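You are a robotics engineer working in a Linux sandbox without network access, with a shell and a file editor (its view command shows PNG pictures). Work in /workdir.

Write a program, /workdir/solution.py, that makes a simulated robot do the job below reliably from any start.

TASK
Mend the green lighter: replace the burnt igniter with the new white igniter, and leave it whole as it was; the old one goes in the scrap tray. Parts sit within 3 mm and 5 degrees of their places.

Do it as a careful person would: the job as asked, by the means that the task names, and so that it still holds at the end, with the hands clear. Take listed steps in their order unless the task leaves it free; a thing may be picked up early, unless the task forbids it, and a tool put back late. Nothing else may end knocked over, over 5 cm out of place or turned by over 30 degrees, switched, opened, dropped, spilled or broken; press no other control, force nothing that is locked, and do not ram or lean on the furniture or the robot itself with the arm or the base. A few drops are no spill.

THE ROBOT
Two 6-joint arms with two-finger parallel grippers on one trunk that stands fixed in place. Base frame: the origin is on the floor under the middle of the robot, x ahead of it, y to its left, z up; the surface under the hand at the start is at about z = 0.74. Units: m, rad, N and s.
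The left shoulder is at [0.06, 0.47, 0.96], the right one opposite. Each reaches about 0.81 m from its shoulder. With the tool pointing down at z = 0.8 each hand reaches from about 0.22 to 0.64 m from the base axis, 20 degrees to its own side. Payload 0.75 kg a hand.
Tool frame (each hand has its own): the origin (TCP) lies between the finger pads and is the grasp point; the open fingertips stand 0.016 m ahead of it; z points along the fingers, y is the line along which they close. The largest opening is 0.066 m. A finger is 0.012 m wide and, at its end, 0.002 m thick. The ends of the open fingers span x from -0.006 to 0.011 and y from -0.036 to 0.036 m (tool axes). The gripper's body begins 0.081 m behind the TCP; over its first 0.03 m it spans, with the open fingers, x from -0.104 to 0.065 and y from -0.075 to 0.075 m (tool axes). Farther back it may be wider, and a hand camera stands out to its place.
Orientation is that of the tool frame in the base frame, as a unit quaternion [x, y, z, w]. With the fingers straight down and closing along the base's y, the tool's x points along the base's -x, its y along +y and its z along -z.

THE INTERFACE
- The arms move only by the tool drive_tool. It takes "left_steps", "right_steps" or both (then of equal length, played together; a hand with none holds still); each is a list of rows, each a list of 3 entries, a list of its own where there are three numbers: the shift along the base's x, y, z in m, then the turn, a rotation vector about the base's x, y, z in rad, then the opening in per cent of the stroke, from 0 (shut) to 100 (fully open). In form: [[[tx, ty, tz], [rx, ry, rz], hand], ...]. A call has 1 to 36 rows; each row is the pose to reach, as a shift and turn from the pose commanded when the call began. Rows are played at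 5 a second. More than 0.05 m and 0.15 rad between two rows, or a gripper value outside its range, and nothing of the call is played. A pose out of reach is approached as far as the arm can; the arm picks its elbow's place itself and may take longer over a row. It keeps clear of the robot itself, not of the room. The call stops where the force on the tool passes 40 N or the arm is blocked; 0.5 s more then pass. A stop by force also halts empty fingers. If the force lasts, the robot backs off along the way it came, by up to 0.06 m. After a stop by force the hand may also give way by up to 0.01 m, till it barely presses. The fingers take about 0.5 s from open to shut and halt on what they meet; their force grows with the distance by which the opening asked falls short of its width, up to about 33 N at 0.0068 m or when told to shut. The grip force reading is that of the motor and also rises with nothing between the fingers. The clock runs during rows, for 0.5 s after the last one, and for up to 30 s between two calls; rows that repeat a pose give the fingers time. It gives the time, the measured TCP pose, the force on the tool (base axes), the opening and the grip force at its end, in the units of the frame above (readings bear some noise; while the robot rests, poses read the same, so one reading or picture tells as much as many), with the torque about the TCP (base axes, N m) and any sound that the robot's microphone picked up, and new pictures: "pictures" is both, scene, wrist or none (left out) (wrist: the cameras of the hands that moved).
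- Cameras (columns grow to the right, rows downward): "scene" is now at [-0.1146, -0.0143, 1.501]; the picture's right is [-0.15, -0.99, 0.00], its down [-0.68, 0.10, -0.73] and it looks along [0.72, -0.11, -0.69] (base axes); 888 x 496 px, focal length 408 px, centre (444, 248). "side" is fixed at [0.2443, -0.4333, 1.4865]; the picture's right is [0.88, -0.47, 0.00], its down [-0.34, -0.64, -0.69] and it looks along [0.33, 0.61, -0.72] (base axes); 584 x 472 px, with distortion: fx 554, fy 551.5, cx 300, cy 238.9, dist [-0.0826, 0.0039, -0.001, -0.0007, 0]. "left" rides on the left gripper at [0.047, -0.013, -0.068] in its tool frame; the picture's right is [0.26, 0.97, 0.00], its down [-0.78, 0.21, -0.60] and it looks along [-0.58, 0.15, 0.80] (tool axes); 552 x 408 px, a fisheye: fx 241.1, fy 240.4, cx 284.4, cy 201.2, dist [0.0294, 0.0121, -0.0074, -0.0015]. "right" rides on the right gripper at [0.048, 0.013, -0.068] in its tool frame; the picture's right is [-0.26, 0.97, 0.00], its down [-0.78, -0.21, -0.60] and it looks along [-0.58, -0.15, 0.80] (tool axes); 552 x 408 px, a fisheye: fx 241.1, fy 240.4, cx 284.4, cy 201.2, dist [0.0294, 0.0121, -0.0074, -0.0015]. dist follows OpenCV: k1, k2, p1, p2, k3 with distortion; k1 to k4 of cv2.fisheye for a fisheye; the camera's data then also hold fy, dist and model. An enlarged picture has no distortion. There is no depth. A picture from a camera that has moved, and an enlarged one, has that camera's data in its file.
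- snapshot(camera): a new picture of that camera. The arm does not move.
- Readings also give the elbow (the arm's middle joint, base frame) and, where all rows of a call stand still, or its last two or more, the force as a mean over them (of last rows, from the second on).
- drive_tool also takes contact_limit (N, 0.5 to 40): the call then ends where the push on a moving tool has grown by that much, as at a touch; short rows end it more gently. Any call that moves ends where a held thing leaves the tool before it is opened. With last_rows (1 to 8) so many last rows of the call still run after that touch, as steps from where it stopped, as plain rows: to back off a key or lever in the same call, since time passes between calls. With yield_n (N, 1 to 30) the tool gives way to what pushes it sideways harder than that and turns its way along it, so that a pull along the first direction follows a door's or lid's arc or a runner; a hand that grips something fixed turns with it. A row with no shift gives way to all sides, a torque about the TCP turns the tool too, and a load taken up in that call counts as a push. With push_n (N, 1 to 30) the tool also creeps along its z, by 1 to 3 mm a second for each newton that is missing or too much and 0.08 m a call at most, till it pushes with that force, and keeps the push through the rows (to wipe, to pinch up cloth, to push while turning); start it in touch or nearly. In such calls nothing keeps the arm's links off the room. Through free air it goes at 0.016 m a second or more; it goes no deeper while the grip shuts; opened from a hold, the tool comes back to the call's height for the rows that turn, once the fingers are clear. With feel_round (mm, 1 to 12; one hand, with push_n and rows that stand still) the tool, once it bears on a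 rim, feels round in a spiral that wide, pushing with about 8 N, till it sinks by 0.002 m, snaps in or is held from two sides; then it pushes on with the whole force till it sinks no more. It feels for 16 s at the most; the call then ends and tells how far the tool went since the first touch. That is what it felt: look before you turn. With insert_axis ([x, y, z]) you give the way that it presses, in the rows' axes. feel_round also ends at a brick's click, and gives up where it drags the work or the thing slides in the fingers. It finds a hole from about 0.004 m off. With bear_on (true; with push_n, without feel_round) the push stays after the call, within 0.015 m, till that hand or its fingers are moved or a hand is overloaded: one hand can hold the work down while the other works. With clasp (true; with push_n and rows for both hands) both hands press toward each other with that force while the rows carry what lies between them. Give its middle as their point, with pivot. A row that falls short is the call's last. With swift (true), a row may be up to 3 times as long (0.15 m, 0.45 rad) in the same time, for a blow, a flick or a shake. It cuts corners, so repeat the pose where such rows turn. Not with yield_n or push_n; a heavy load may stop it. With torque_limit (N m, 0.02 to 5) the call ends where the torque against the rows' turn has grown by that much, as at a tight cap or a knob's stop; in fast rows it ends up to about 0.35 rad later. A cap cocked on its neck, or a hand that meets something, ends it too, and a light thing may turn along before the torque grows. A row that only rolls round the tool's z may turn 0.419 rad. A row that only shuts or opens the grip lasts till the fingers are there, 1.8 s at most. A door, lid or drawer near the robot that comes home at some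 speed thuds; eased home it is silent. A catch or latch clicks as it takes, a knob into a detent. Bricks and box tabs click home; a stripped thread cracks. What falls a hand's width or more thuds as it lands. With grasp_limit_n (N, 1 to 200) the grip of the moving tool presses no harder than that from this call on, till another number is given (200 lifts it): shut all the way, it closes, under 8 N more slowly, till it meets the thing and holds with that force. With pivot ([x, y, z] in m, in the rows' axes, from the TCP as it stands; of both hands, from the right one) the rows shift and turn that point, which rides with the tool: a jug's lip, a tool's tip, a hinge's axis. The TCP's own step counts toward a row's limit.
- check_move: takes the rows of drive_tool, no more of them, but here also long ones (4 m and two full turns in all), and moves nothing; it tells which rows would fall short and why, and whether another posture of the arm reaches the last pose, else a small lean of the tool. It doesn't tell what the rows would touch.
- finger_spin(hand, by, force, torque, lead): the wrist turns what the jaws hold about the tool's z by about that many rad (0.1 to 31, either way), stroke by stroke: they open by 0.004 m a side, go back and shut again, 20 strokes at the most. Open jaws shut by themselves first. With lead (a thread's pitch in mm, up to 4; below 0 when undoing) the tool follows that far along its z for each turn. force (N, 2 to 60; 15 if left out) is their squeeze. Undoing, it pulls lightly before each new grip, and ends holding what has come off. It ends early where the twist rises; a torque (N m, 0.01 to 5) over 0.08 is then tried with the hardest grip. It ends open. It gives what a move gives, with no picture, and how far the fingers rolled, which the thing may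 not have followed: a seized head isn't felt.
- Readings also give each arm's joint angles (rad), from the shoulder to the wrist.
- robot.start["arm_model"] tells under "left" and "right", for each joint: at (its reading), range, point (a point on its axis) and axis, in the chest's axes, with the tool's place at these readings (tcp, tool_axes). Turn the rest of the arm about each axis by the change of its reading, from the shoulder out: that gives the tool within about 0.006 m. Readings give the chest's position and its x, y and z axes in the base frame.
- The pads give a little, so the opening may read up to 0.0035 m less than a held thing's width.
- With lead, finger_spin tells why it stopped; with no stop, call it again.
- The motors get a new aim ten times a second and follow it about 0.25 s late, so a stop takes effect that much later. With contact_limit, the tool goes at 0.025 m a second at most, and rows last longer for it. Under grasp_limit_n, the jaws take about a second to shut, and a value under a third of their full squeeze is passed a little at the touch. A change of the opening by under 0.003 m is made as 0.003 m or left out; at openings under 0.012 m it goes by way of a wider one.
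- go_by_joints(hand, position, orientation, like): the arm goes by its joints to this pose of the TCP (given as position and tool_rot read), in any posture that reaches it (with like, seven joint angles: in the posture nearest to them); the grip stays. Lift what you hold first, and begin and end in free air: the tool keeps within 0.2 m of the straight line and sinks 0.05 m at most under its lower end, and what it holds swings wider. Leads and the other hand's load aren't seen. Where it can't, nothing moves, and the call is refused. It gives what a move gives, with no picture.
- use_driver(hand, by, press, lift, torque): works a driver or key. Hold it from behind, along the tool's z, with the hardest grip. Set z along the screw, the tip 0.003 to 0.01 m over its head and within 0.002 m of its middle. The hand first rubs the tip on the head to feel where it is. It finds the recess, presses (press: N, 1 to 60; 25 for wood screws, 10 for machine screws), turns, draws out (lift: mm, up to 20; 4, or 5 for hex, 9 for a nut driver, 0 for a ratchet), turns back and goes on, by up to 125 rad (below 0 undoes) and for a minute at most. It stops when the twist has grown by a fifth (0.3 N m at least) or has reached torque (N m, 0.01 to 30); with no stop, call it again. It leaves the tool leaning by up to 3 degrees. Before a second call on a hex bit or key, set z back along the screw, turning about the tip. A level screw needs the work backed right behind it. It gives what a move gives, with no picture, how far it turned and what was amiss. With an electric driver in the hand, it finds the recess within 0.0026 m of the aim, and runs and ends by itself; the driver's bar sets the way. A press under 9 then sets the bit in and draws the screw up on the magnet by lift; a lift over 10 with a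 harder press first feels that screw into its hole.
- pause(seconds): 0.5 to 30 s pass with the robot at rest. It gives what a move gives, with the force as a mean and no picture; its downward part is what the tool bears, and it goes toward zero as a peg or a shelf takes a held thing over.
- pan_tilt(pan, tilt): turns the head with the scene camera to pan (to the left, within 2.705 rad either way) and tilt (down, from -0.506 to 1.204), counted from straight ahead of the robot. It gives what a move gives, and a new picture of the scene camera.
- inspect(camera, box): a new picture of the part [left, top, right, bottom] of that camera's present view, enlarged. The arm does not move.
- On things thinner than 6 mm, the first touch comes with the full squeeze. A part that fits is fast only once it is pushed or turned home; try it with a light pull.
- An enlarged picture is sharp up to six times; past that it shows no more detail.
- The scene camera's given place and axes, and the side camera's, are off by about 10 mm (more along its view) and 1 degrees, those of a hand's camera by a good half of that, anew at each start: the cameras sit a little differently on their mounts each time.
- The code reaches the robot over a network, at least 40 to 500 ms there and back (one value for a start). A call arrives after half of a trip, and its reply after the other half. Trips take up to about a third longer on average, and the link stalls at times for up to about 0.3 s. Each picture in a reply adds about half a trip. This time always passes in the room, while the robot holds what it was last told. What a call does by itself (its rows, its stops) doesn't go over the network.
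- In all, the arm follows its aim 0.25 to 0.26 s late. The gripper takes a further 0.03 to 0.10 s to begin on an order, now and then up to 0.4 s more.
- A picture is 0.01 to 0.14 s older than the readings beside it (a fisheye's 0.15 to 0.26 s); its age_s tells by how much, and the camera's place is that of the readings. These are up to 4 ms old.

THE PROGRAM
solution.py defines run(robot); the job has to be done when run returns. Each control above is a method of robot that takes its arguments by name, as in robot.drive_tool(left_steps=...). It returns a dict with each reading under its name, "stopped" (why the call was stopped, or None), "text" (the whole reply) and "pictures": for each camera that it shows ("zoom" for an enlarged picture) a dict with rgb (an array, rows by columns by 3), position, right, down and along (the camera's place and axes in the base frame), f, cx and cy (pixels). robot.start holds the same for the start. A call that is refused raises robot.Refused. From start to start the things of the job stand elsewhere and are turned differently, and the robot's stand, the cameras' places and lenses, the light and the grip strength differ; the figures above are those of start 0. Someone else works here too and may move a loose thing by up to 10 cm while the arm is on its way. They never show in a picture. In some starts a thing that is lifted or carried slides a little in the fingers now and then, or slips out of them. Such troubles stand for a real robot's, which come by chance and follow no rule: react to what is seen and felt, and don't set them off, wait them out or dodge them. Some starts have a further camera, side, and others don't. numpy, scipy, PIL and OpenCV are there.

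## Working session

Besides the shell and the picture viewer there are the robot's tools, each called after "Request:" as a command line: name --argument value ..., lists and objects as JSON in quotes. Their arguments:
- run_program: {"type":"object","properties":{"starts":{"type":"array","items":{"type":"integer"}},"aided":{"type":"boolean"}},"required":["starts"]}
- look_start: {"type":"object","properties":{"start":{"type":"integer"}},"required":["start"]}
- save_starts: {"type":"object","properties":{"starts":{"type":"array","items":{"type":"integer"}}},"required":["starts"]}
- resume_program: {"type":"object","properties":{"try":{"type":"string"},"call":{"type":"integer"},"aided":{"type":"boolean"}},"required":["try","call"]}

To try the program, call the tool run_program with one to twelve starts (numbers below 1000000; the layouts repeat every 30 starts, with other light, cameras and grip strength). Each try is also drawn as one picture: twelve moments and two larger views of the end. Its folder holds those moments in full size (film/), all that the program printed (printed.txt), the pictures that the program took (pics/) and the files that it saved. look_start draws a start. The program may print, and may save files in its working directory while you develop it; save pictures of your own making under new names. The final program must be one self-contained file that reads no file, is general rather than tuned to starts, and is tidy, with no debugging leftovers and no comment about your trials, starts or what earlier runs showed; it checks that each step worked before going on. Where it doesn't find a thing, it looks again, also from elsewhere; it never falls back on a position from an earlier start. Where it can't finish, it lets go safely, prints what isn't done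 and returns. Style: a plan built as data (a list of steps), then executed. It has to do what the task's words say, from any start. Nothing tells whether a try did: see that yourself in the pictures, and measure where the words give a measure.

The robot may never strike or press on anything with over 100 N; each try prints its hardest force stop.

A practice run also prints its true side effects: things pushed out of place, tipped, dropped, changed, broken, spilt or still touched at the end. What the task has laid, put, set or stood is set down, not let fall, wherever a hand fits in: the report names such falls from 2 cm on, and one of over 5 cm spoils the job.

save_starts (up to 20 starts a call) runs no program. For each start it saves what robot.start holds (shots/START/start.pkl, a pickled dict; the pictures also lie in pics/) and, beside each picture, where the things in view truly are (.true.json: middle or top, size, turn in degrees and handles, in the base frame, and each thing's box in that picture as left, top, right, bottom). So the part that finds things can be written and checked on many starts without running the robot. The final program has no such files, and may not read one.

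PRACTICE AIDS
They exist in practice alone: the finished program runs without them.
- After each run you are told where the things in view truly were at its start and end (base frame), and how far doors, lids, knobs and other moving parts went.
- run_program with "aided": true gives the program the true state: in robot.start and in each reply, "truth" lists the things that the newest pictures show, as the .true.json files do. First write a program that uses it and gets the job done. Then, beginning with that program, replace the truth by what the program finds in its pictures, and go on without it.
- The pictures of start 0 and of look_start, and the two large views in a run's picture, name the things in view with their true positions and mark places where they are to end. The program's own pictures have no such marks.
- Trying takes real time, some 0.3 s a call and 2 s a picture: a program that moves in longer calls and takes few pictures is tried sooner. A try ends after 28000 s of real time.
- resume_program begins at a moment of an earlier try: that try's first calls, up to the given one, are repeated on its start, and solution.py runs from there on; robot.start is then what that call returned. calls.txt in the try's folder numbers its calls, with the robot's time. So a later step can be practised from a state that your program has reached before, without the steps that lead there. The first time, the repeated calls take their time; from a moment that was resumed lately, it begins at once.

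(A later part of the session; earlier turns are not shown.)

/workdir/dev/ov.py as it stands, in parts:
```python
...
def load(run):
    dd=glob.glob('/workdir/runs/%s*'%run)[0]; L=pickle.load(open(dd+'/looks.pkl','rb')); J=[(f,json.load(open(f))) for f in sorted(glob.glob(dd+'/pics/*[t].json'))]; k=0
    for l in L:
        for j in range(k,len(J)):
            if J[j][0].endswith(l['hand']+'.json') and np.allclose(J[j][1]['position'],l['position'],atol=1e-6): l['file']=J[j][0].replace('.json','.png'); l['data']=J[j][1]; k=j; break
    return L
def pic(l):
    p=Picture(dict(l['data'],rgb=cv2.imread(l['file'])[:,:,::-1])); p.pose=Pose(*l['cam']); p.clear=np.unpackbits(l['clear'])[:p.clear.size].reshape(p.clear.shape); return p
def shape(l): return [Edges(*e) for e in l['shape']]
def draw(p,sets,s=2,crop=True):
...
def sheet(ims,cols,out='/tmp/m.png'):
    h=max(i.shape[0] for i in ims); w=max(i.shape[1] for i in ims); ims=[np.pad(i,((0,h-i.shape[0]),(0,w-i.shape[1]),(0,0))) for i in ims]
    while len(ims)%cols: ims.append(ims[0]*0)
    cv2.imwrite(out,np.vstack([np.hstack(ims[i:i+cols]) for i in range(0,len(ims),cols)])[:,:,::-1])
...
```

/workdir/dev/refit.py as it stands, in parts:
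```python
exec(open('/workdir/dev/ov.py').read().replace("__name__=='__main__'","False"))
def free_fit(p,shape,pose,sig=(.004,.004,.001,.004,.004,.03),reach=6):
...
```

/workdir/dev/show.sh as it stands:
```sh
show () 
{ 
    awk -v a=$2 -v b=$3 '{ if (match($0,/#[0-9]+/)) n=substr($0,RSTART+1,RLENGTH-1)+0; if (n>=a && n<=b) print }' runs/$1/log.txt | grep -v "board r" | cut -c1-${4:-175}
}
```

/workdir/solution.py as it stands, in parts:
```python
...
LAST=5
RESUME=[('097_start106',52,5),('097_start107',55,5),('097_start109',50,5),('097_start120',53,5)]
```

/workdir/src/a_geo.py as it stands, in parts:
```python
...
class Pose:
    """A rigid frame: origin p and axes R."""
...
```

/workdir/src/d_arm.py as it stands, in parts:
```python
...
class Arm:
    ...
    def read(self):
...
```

```bash
cd /workdir; . dev/show.sh; show 101_start120 280 332 150 | grep -E "^  #|seek|!!!|trigger.* ok" | sed -E 's/ d\[[^]]*\] tipd\[[^]]*\]//; s/ e\[[^]]*\]//' | head -60; echo; grep -E "TRUTH|!!!|###" runs/102_start107/log.txt | sed -E 's/white ign[^|]*\|//; s/green cas[^|]*\|//; s/scrap[^|]*\|//' | cut -c1-220
```

```text
  #281 t333 R n4 tip[376.2 -74.3 844.4] F[8 9 -4] w65.5  miss [2.8 0.4 -0.6 -0.1 -0.2 -0.1] 
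    seek trigger 0.77 [398.6 -65.9 734.0][0.0 0.0 6.5]
    seek trigger 0.70 [397.8 -68.3 745.0][0.0 0.0 6.5]
    fit[17] #282 R trigger r11 ok 0.62 n95 chi1 [396.4 -69.4 748.7][-4.2 0.1 6.1]
  #283 t340 R n4 tip[360.7 -15.4 838.6] F[-8 -9 0] w65.5  miss [-1.0 -1.1 -3.9 -0.4 0.1 -0.1] 
    seek lighter 0.94 [388.3 -51.0 740.0][0.0 0.0 3.7]
  #285 t342 R n6 tip[387.0 -98.2 796.5] F[1 3 2] w25.4  miss [-0.6 -0.4 -0.5 0.5 -0.3 -0.5] 
  #287 t343 R n2 tip[387.0 -99.2 774.3] F[-6 -6 4] w25.4  miss [-0.0 -1.5 1.2 -0.3 0.1 -0.1] 
  #289 t344 R n2 tip[387.6 -97.7 761.1] F[-5 -5 3] w25.4  miss [0.6 -0.3 1.1 -0.1 0.0 -0.0] 
  #290 t345 R n2 tip[387.4 -97.2 752.3] F[-5 -4 4] w25.4  miss [0.3 0.1 1.3 -0.0 -0.0 0.1] 
  #291 t346 R n2 tip[387.7 -96.4 748.5] F[-3 -3 4] w25.4  miss [0.7 0.9 1.4 0.2 -0.1 0.2] 
  #293 t348 R n2 tip[389.4 -97.2 761.2] F[7 6 -7] w25.4  miss [2.4 -0.2 1.2 -0.0 -0.6 -0.5] 
  #294 t349 R n2 tip[387.7 -94.9 752.3] F[-2 -1 4] w25.4  miss [0.7 2.1 1.3 0.6 -0.4 -0.0] 
  #295 t350 R n2 tip[386.8 -98.3 745.3] F[-7 -6 3] w25.4  miss [-0.2 -1.3 -1.7 -0.3 0.1 -0.2] 
  #297 t351 R n2 tip[388.2 -97.0 759.4] F[-1 -1 -7] w25.4  miss [0.9 0.0 -0.7 -0.0 -0.1 0.0] 
  #298 t352 R n2 tip[386.3 -96.2 751.8] F[2 1 4] w25.4  miss [-0.9 0.8 0.8 -0.2 0.1 0.1] 
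  #299 t353 R n2 tip[386.8 -96.8 747.0] F[0 1 4] w25.4  miss [-0.5 0.3 -0.1 -0.1 0.2 0.1] 
  #301 t355 R n5 tip[386.9 -97.3 746.6] F[-1 -1 6] w9.7 
  #302 t356 R n3 tip[343.3 -93.3 748.7] F[8 7 -6] w9.7  miss [1.1 -1.0 2.2 -0.7 -0.2 0.3] touch
  #303 t358 R n5 tip[343.9 -91.9 750.5] F[4 4 -6] w24.8 
  #304 t359 R n2 tip[344.0 -93.5 762.7] F[5 4 -6] w24.8  miss [0.0 -1.6 0.2 -0.5 0.1 -0.1] touch
  #305 t360 R n3 tip[345.9 -90.8 794.6] F[-1 0 -8] w24.8  miss [2.0 1.1 1.6 -0.2 -0.2 0.2] 
  #306 t362 R n5 tip[394.1 -75.1 856.5] F[-9 -7 0] w65.5  miss [-2.1 2.6 -0.5 0.7 0.4 1.0] 
    seek trigger 0.00 None
    seek trigger 0.85 [355.9 -63.3 745.0][0.0 0.0 3.3]
    fit[31] #307 R trigger r4 ok 0.87 n132 chi5 [351.2 -63.4 743.6][-2.8 12.4 4.2]
  #308 t367 R n5 tip[354.8 -31.4 806.6] F[-9 -9 2] w40.5  miss [0.1 0.0 -1.2 0.2 0.2 0.1] 
    fit[33] #309 R trigger r11 ok 0.65 n87 chi0 [351.0 -62.4 743.9][-3.3 13.9 5.1]
  #310 t368 R n2 tip[351.6 -30.8 784.1] F[-9 -8 3] w40.5  miss [-2.5 -0.4 0.3 0.2 0.4 -0.1] 
    fit[35] #311 R trigger r4 ok 0.95 n126 chi2 [350.5 -62.3 744.0][-3.6 16.9 5.6]
  #312 t370 R n2 tip[354.5 -29.5 771.1] F[-9 -8 2] w40.5  miss [0.1 0.5 0.5 -0.1 -0.2 -0.0] 
  #313 t370 R n2 tip[355.0 -29.1 763.0] F[-4 -4 3] w40.5  miss [0.6 0.9 1.4 0.2 -0.1 -0.2] touch
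  #314 t372 R n2 tip[355.1 -28.7 759.8] F[-2 -1 4] w40.5  miss [0.7 1.3 2.1 0.3 -0.1 -0.1] touch
    fit[37] #315 R trigger r4 ok 0.98 n149 chi4 [349.3 -61.9 744.2][-3.8 20.6 5.7]
  #316 t373 R n2 tip[353.6 -29.7 770.9] F[-9 -8 3] w40.5  miss [-0.2 -0.1 0.8 0.3 0.2 -0.0] 
  #317 t374 R n2 tip[354.6 -29.6 761.9] F[-6 -6 3] w40.5  miss [0.7 -0.0 0.8 0.1 -0.1 -0.2] touch
  #318 t375 R n2 tip[354.7 -28.8 758.7] F[-2 -4 3] w40.5  miss [0.9 0.8 1.6 0.2 -0.3 -0.1] touch
    fit[39] #319 R trigger r4 ok 0.99 n151 chi1 [348.5 -61.6 744.0][-3.7 21.8 5.7]
  #320 t376 R n2 tip[354.2 -28.6 769.1] F[2 3 -6] w40.5  miss [0.6 0.6 -0.9 -0.1 -0.0 0.2] 
  #321 t377 R n2 tip[353.4 -28.7 763.8] F[2 2 4] w40.5  miss [-0.2 0.4 2.8 0.0 0.0 -0.2] touch
  #322 t378 R n2 tip[352.9 -29.4 759.0] F[-6 -6 4] w40.5  miss [-0.7 -0.2 1.9 0.1 0.2 0.0] touch
    fit[41] #323 R trigger r4 ok 0.96 n146 chi1 [347.1 -61.8 744.1][-3.6 22.3 4.8]
  #324 t379 R n2 tip[351.1 -30.7 770.4] F[12 11 -5] w40.5  miss [-1.5 -1.2 0.4 -0.2 0.2 0.1] 
  #325 t380 R n2 tip[352.7 -29.6 761.6] F[-6 -7 3] w40.5  miss [0.1 -0.1 0.6 -0.1 -0.1 -0.5] touch
  #326 t381 R n2 tip[353.2 -29.2 758.8] F[-3 -3 3] w40.5  miss [0.6 0.3 1.8 0.1 -0.3 -0.4] touch
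    fit[43] #327 R trigger r4 ok 0.95 n144 chi1 [345.3 -61.8 744.0][-3.3 22.8 4.1]
  #328 t388 R n5 tip[353.5 -28.5 759.0] F[-5 -5 5] w33.4 
!!! TROUBLE the trigger isn't between the jaws
  #329 t389 R n5 tip[353.0 -29.3 756.8] F[-5 -5 2] w45.4 
  #330 t390 R n2 tip[353.7 -28.7 766.9] F[9 9 -6] w45.4  miss [0.6 0.6 -1.9 -0.0 -0.0 -0.3] touch
  #331 t392 R n3 tip[352.1 -30.2 789.3] F[5 6 -6] w45.4  miss [-0.9 -0.9 -3.7 -0.3 0.3 -0.1] 
  #332 t394 R n7 tip[351.5 -67.2 925.2] F[9 8 1] w65.9  miss [3.5 2.9 6.2 -0.1 -0.1 0.0] 

   TRUTH gas tank [377 71 752] y-98 t0 |  red trigg [373 -33 756] y-151 t90 |  nose coll [348 -129 752] y-7 t90 | burnt ign [384 25 755] y-97 t0 | green lig [369 -37 749] y-98 t0 | 
!!! TROUBLE the trigger isn't where it should be
### topple trigger
   TRUTH gas tank [381 56 752] y-92 t0 |  red trigg [386 -46 756] y-144 t90 |  nose coll [371 -131 752] y175 t90 | burnt ign [392 11 755] y-92 t0 | green lig [383 -52 749] y-92 t0 | 
   TRUTH gas tank [381 56 752] y-92 t0 |  red trigg [386 -46 756] y-144 t90 |  nose coll [371 -131 752] y175 t90 | burnt ign [392 11 755] y-92 t0 | green lig [383 -52 749] y-92 t0 | 
!!! TROUBLE the trigger isn't where it should be
### topple trigger
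   TRUTH gas tank [387 47 752] y-89 t0 |  red trigg [398 -54 756] y-137 t90 |  nose coll [386 -133 752] y-179 t90 | burnt ign [400 2 755] y-89 t0 | green lig [395 -62 749] y-89 t0 | 
   TRUTH gas tank [338 55 753] y-89 t2 |  red trigg [356 -39 755] y-89 t17 |  nose coll [339 -138 752] y2 t90 | burnt ign [297 21 746] y-66 t180 | green lig [347 -54 750] y-89 t2 | 
!!! TROUBLE the trigger isn't between the jaws
### topple trigger
   TRUTH gas tank [353 41 752] y-76 t0 |  red trigg [391 -50 754] y-75 t24 |  nose coll [398 -135 752] y13 t90 | burnt ign [297 21 746] y-66 t180 | green lig [386 -63 749] y-76 t0 | 
   TRUTH gas tank [325 -8 759] y-98 t23 |  red trigg [374 -227 747] y-90 t0 |  nose coll [336 -196 752] y2 t90 | burnt ign [269 13 746] y-57 t180 | green lig [337 -105 749] y-88 t0 | 
```

```bash
cd /workdir && . dev/show.sh; show 102_start107 440 487 150 | grep -E "^  #|seek|!!!|(trigger|lighter).* ok" | sed -E 's/ d\[[^]]*\] tipd\[[^]]*\]//; s/ e\[[^]]*\]//' | head -70; cat > /tmp/v.py <<'EOF'
import sys; sys.argv=['x']
exec(open('/workdir/dev/ov.py').read())
ims=[]
for run,calls in (('097_start120',(260,266)),('101_start120',(318,324)),('102_start107',(445,460,468,476))):
    L=load(run)
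    for c in calls:
        l=[l for l in L if l['n']>c][0]
        im=draw(pic(l),[(shape(l),Pose(*l['pose']))],1,False); cv2.putText(im,'%s #%d'%(run,l['n']),(4,14),0,0.5,(0,255,255),1); ims.append(im)
sheet(ims,4)
EOF
python3 /tmp/v.py
```

```text
  #440 t602 R n3 tip[366.1 -45.9 761.8] F[-7 -6 3] w9.7  miss [1.9 1.3 0.3 -0.2 -0.4 -0.5] touch
  #441 t603 R n3 tip[366.1 -48.4 797.4] F[5 6 -5] w9.7  miss [2.0 -1.2 0.9 -0.2 0.0 -0.7] touch
  #444 t605 R n4 tip[364.6 -81.1 850.1] F[6 8 -2] w65.9  miss [0.5 1.1 5.1 0.1 -0.2 -0.3] 
    seek trigger 0.71 [396.1 -77.8 734.0][0.0 0.0 16.4]
    seek trigger 0.64 [395.3 -79.4 745.0][0.0 0.0 16.4]
  #446 t611 R n4 tip[345.2 -104.2 918.1] F[6 8 -2] w65.9  miss [1.0 3.0 3.1 0.4 0.1 0.2] 
    seek trigger 0.61 [396.9 -78.6 734.0][0.0 0.0 16.4]
    fit[61] #447 R trigger r11 ok 0.67 n102 chi2 [394.6 -79.1 738.6][1.1 -4.3 13.5]
  #448 t615 R n6 tip[347.7 -33.9 835.9] F[-6 -7 2] w65.9  miss [-1.2 -2.5 -6.6 -0.4 0.5 0.1] 
    seek lighter 0.92 [384.5 -64.7 740.0][0.0 0.0 13.6]
    fit[63] #449 R lighter r4 ok 0.98 n161 chi1 [385.6 -66.8 740.0][0.0 -0.0 13.1]
  #450 t617 R n5 tip[389.5 -111.7 799.7] F[0 0 2] w25.0  miss [0.6 -0.5 2.7 0.4 -0.7 -0.3] 
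    fit[64] #451 R lighter r4 ok 0.98 n85 chi2 [385.8 -67.0 740.0][0.0 -0.0 13.1]
  #452 t618 R n3 tip[387.7 -112.0 773.2] F[-5 -3 4] w25.0  miss [-1.1 -0.3 0.2 0.0 0.0 -0.3] 
    fit[66] #453 R lighter r4 ok 0.98 n65 chi0 [385.2 -66.8 740.0][0.0 -0.0 13.0]
  #454 t620 R n2 tip[385.7 -110.6 759.5] F[-4 -5 4] w25.0  miss [-2.7 0.6 -0.6 -0.1 -0.0 0.3] 
  #455 t621 R n2 tip[389.8 -111.9 750.2] F[-3 -4 3] w25.0  miss [1.4 -0.7 -0.8 0.1 -0.2 -0.2] 
  #456 t622 R n2 tip[388.6 -110.9 747.3] F[-1 -2 4] w25.0  miss [0.2 0.3 0.3 0.1 -0.2 -0.1] 
    fit[68] #457 R lighter r4 ok 0.98 n48 chi0 [385.2 -66.3 740.0][0.0 -0.0 13.0]
  #458 t624 R n5 tip[388.6 -110.6 747.5] F[-2 -2 6] w9.7 
  #459 t625 R n3 tip[345.2 -112.4 747.8] F[8 5 -5] w9.7  miss [1.6 -1.4 0.3 -0.0 -0.0 -0.1] touch
  #460 t627 R n5 tip[344.6 -111.9 748.2] F[4 3 -5] w24.6 
  #461 t628 R n2 tip[344.6 -111.8 761.3] F[5 4 -5] w24.6  miss [-0.0 0.1 1.1 0.1 0.1 -0.0] touch
  #462 t629 R n3 tip[346.5 -111.1 796.5] F[0 2 -5] w24.6  miss [1.9 0.8 3.5 -0.1 -0.1 -0.1] 
  #463 t631 R n4 tip[390.8 -89.1 848.7] F[-1 -1 -6] w65.9  miss [1.2 0.4 -0.9 -0.2 0.0 0.3] 
    seek trigger 0.00 None
    seek trigger 0.79 [353.7 -80.6 745.0][0.0 0.0 13.1]
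    fit[71] #464 R trigger r4 ok 0.74 n113 chi3 [349.8 -81.6 745.2][-3.5 7.6 11.5]
  #465 t636 R n4 tip[345.7 -49.7 807.2] F[-7 -8 1] w41.0  miss [-2.3 -0.1 -2.5 0.7 0.4 0.2] 
    fit[73] #466 R trigger r11 ok 0.64 n96 chi0 [349.1 -80.5 745.4][-4.0 7.7 13.0]
  #467 t637 R n2 tip[345.2 -50.4 782.7] F[-7 -8 3] w41.0  miss [-1.3 -2.0 -3.1 -0.5 0.5 -0.0] 
    fit[76] #468 R trigger r11 ok 0.61 n90 chi0 [350.1 -80.5 745.4][-4.5 8.0 14.0]
  #469 t638 R n2 tip[344.6 -50.1 771.5] F[-6 -6 3] w41.0  miss [-2.0 -1.6 -0.6 -0.1 -0.1 0.1] 
  #470 t639 R n2 tip[346.2 -50.2 761.6] F[-7 -6 3] w41.0  miss [-0.4 -1.6 -1.5 -0.1 0.2 -0.1] touch
  #471 t640 R n2 tip[346.5 -49.4 757.7] F[-6 -7 3] w41.0  miss [-0.1 -0.8 -1.4 -0.0 0.0 -0.1] touch
    fit[79] #472 R trigger r11 ok 0.87 n132 chi18 [346.4 -81.0 743.6][-4.3 20.2 14.2]
  #473 t647 R n5 tip[347.9 -47.4 757.8] F[-6 -5 2] w32.4 
    fit[81] #474 R trigger(held) r4 ok 0.93 n125 chi5 [346.6 -78.6 745.7][-3.4 19.7 14.3]
  #475 t648 R n2 tip[348.0 -48.3 758.8] F[1 -1 -6] w32.4  miss [0.2 -0.9 -2.9 -0.3 0.1 -0.1] touch
  #476 t649 R n2 tip[346.5 -48.8 765.7] F[3 3 -6] w32.4  miss [-1.3 -1.4 -4.0 -0.5 0.6 -0.2] touch
  #477 t650 R n3 tip[346.3 -48.7 787.9] F[6 6 -6] w32.4  miss [-1.5 -1.3 -3.2 -0.3 0.4 -0.2] 
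  #478 t652 R n5 tip[360.2 -136.3 796.1] F[8 7 -4] w30.4  miss [1.2 0.9 5.1 -0.1 -0.1 -0.1] 
  #479 t654 R n5 tip[375.4 -227.8 797.5] F[7 4 -4] w30.4  miss [3.8 -2.1 3.6 -0.6 -0.9 -0.7] 
    fit[83] #480 R trigger(held) r4 ok 0.87 n101 chi16 [370.5 -257.1 782.5][1.7 -0.1 -2.6]
  #481 t655 R n3 tip[372.8 -227.7 761.7] F[-3 -5 11] w30.4  miss [1.7 -2.2 -0.4 0.0 -0.5 -0.4] 
  #482 t656 R n2 tip[372.1 -225.2 752.8] F[0 -4 7] w30.0  miss [1.0 0.3 -0.3 -0.0 -0.3 -0.1] 
  #483 t657 R n2 tip[373.3 -224.8 751.5] F[-8 -5 16] w30.0  miss [2.2 0.7 4.9 0.3 -0.3 -0.6] touch
  #484 t659 R n5 tip[372.4 -225.6 748.4] F[-5 -3 12] w41.0 
  #485 t660 R n2 tip[371.0 -227.0 759.6] F[6 4 -7] w41.0  miss [-1.4 -1.4 -0.8 -0.4 0.2 -0.2] touch
  #486 t661 R n3 tip[371.7 -225.3 792.7] F[0 0 -6] w41.0  miss [-0.7 0.3 -0.3 -0.2 0.3 0.2] 
    fit[85] #487 R trigger r4 ok 1.00 n152 chi1 [369.9 -255.7 734.0][0.0 0.0 -0.6]
```

View /tmp/m.png

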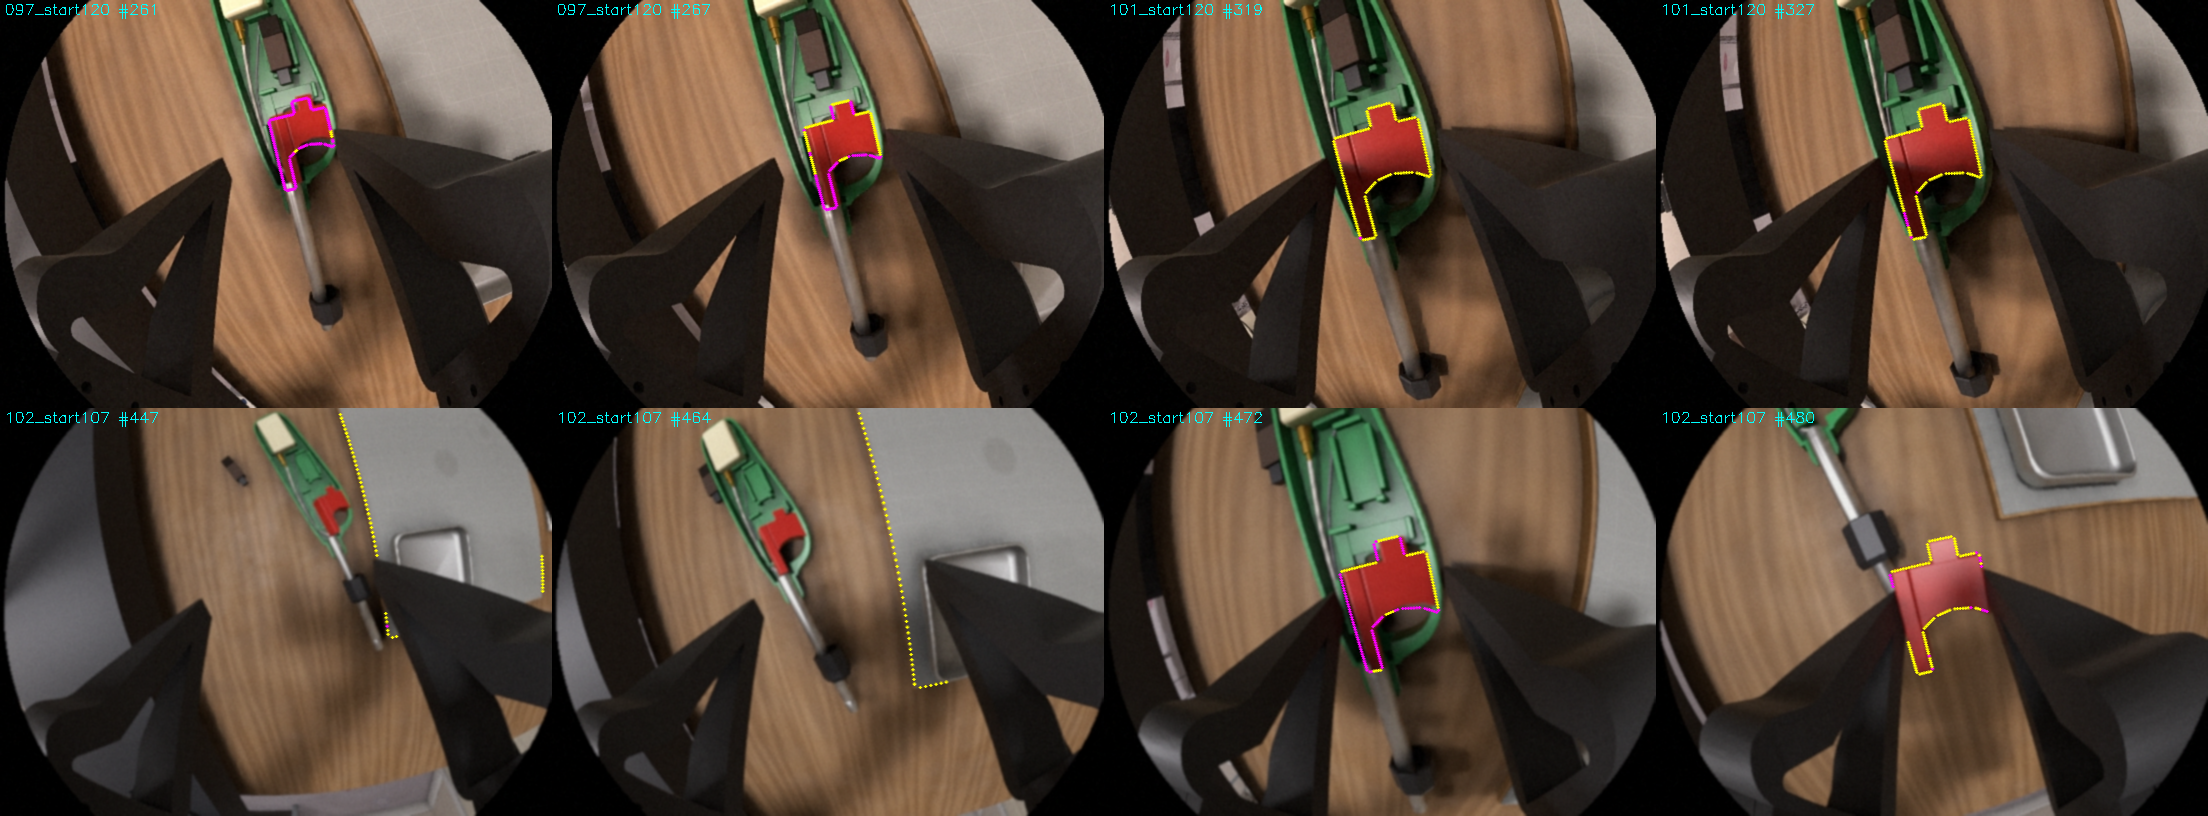

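```bash
cd /workdir; ls; ls src old | head -80; wc -l src/*.py; cat dev/final.sh; cat dev/mk.sh
```

```text
__pycache__
dev
log.txt
old
pics
runs
shots
solution.py
src
start0
old:
h1.py
src1
src2
src_044
src_054
src_056
src_059
src_060
src_065
src_068
src_070
src_075
src_076
src_077
src_082
src_084
src_094
src_095

src:
a_geo.py
b_pic.py
c_shapes.py
d_arm.py
e_est.py
f_job.py
  123 src/a_geo.py
  175 src/b_pic.py
   76 src/c_shapes.py
  174 src/d_arm.py
  156 src/e_est.py
  683 src/f_job.py
 1387 total
#!/bin/bash
cd /workdir; cat src/[a-f]_*.py | grep -v -E '^\s+self\.(quality|score|off|miss|force) = ' > solution.py; python3 -m py_compile solution.py
#!/bin/bash
# usage: mk.sh ['python lines']
cd /workdir; cat src/[a-f]_*.py dev/h.py > solution.py; for f in "$@"; do echo "$f" >> solution.py; done; python3 -m py_compile solution.py
```

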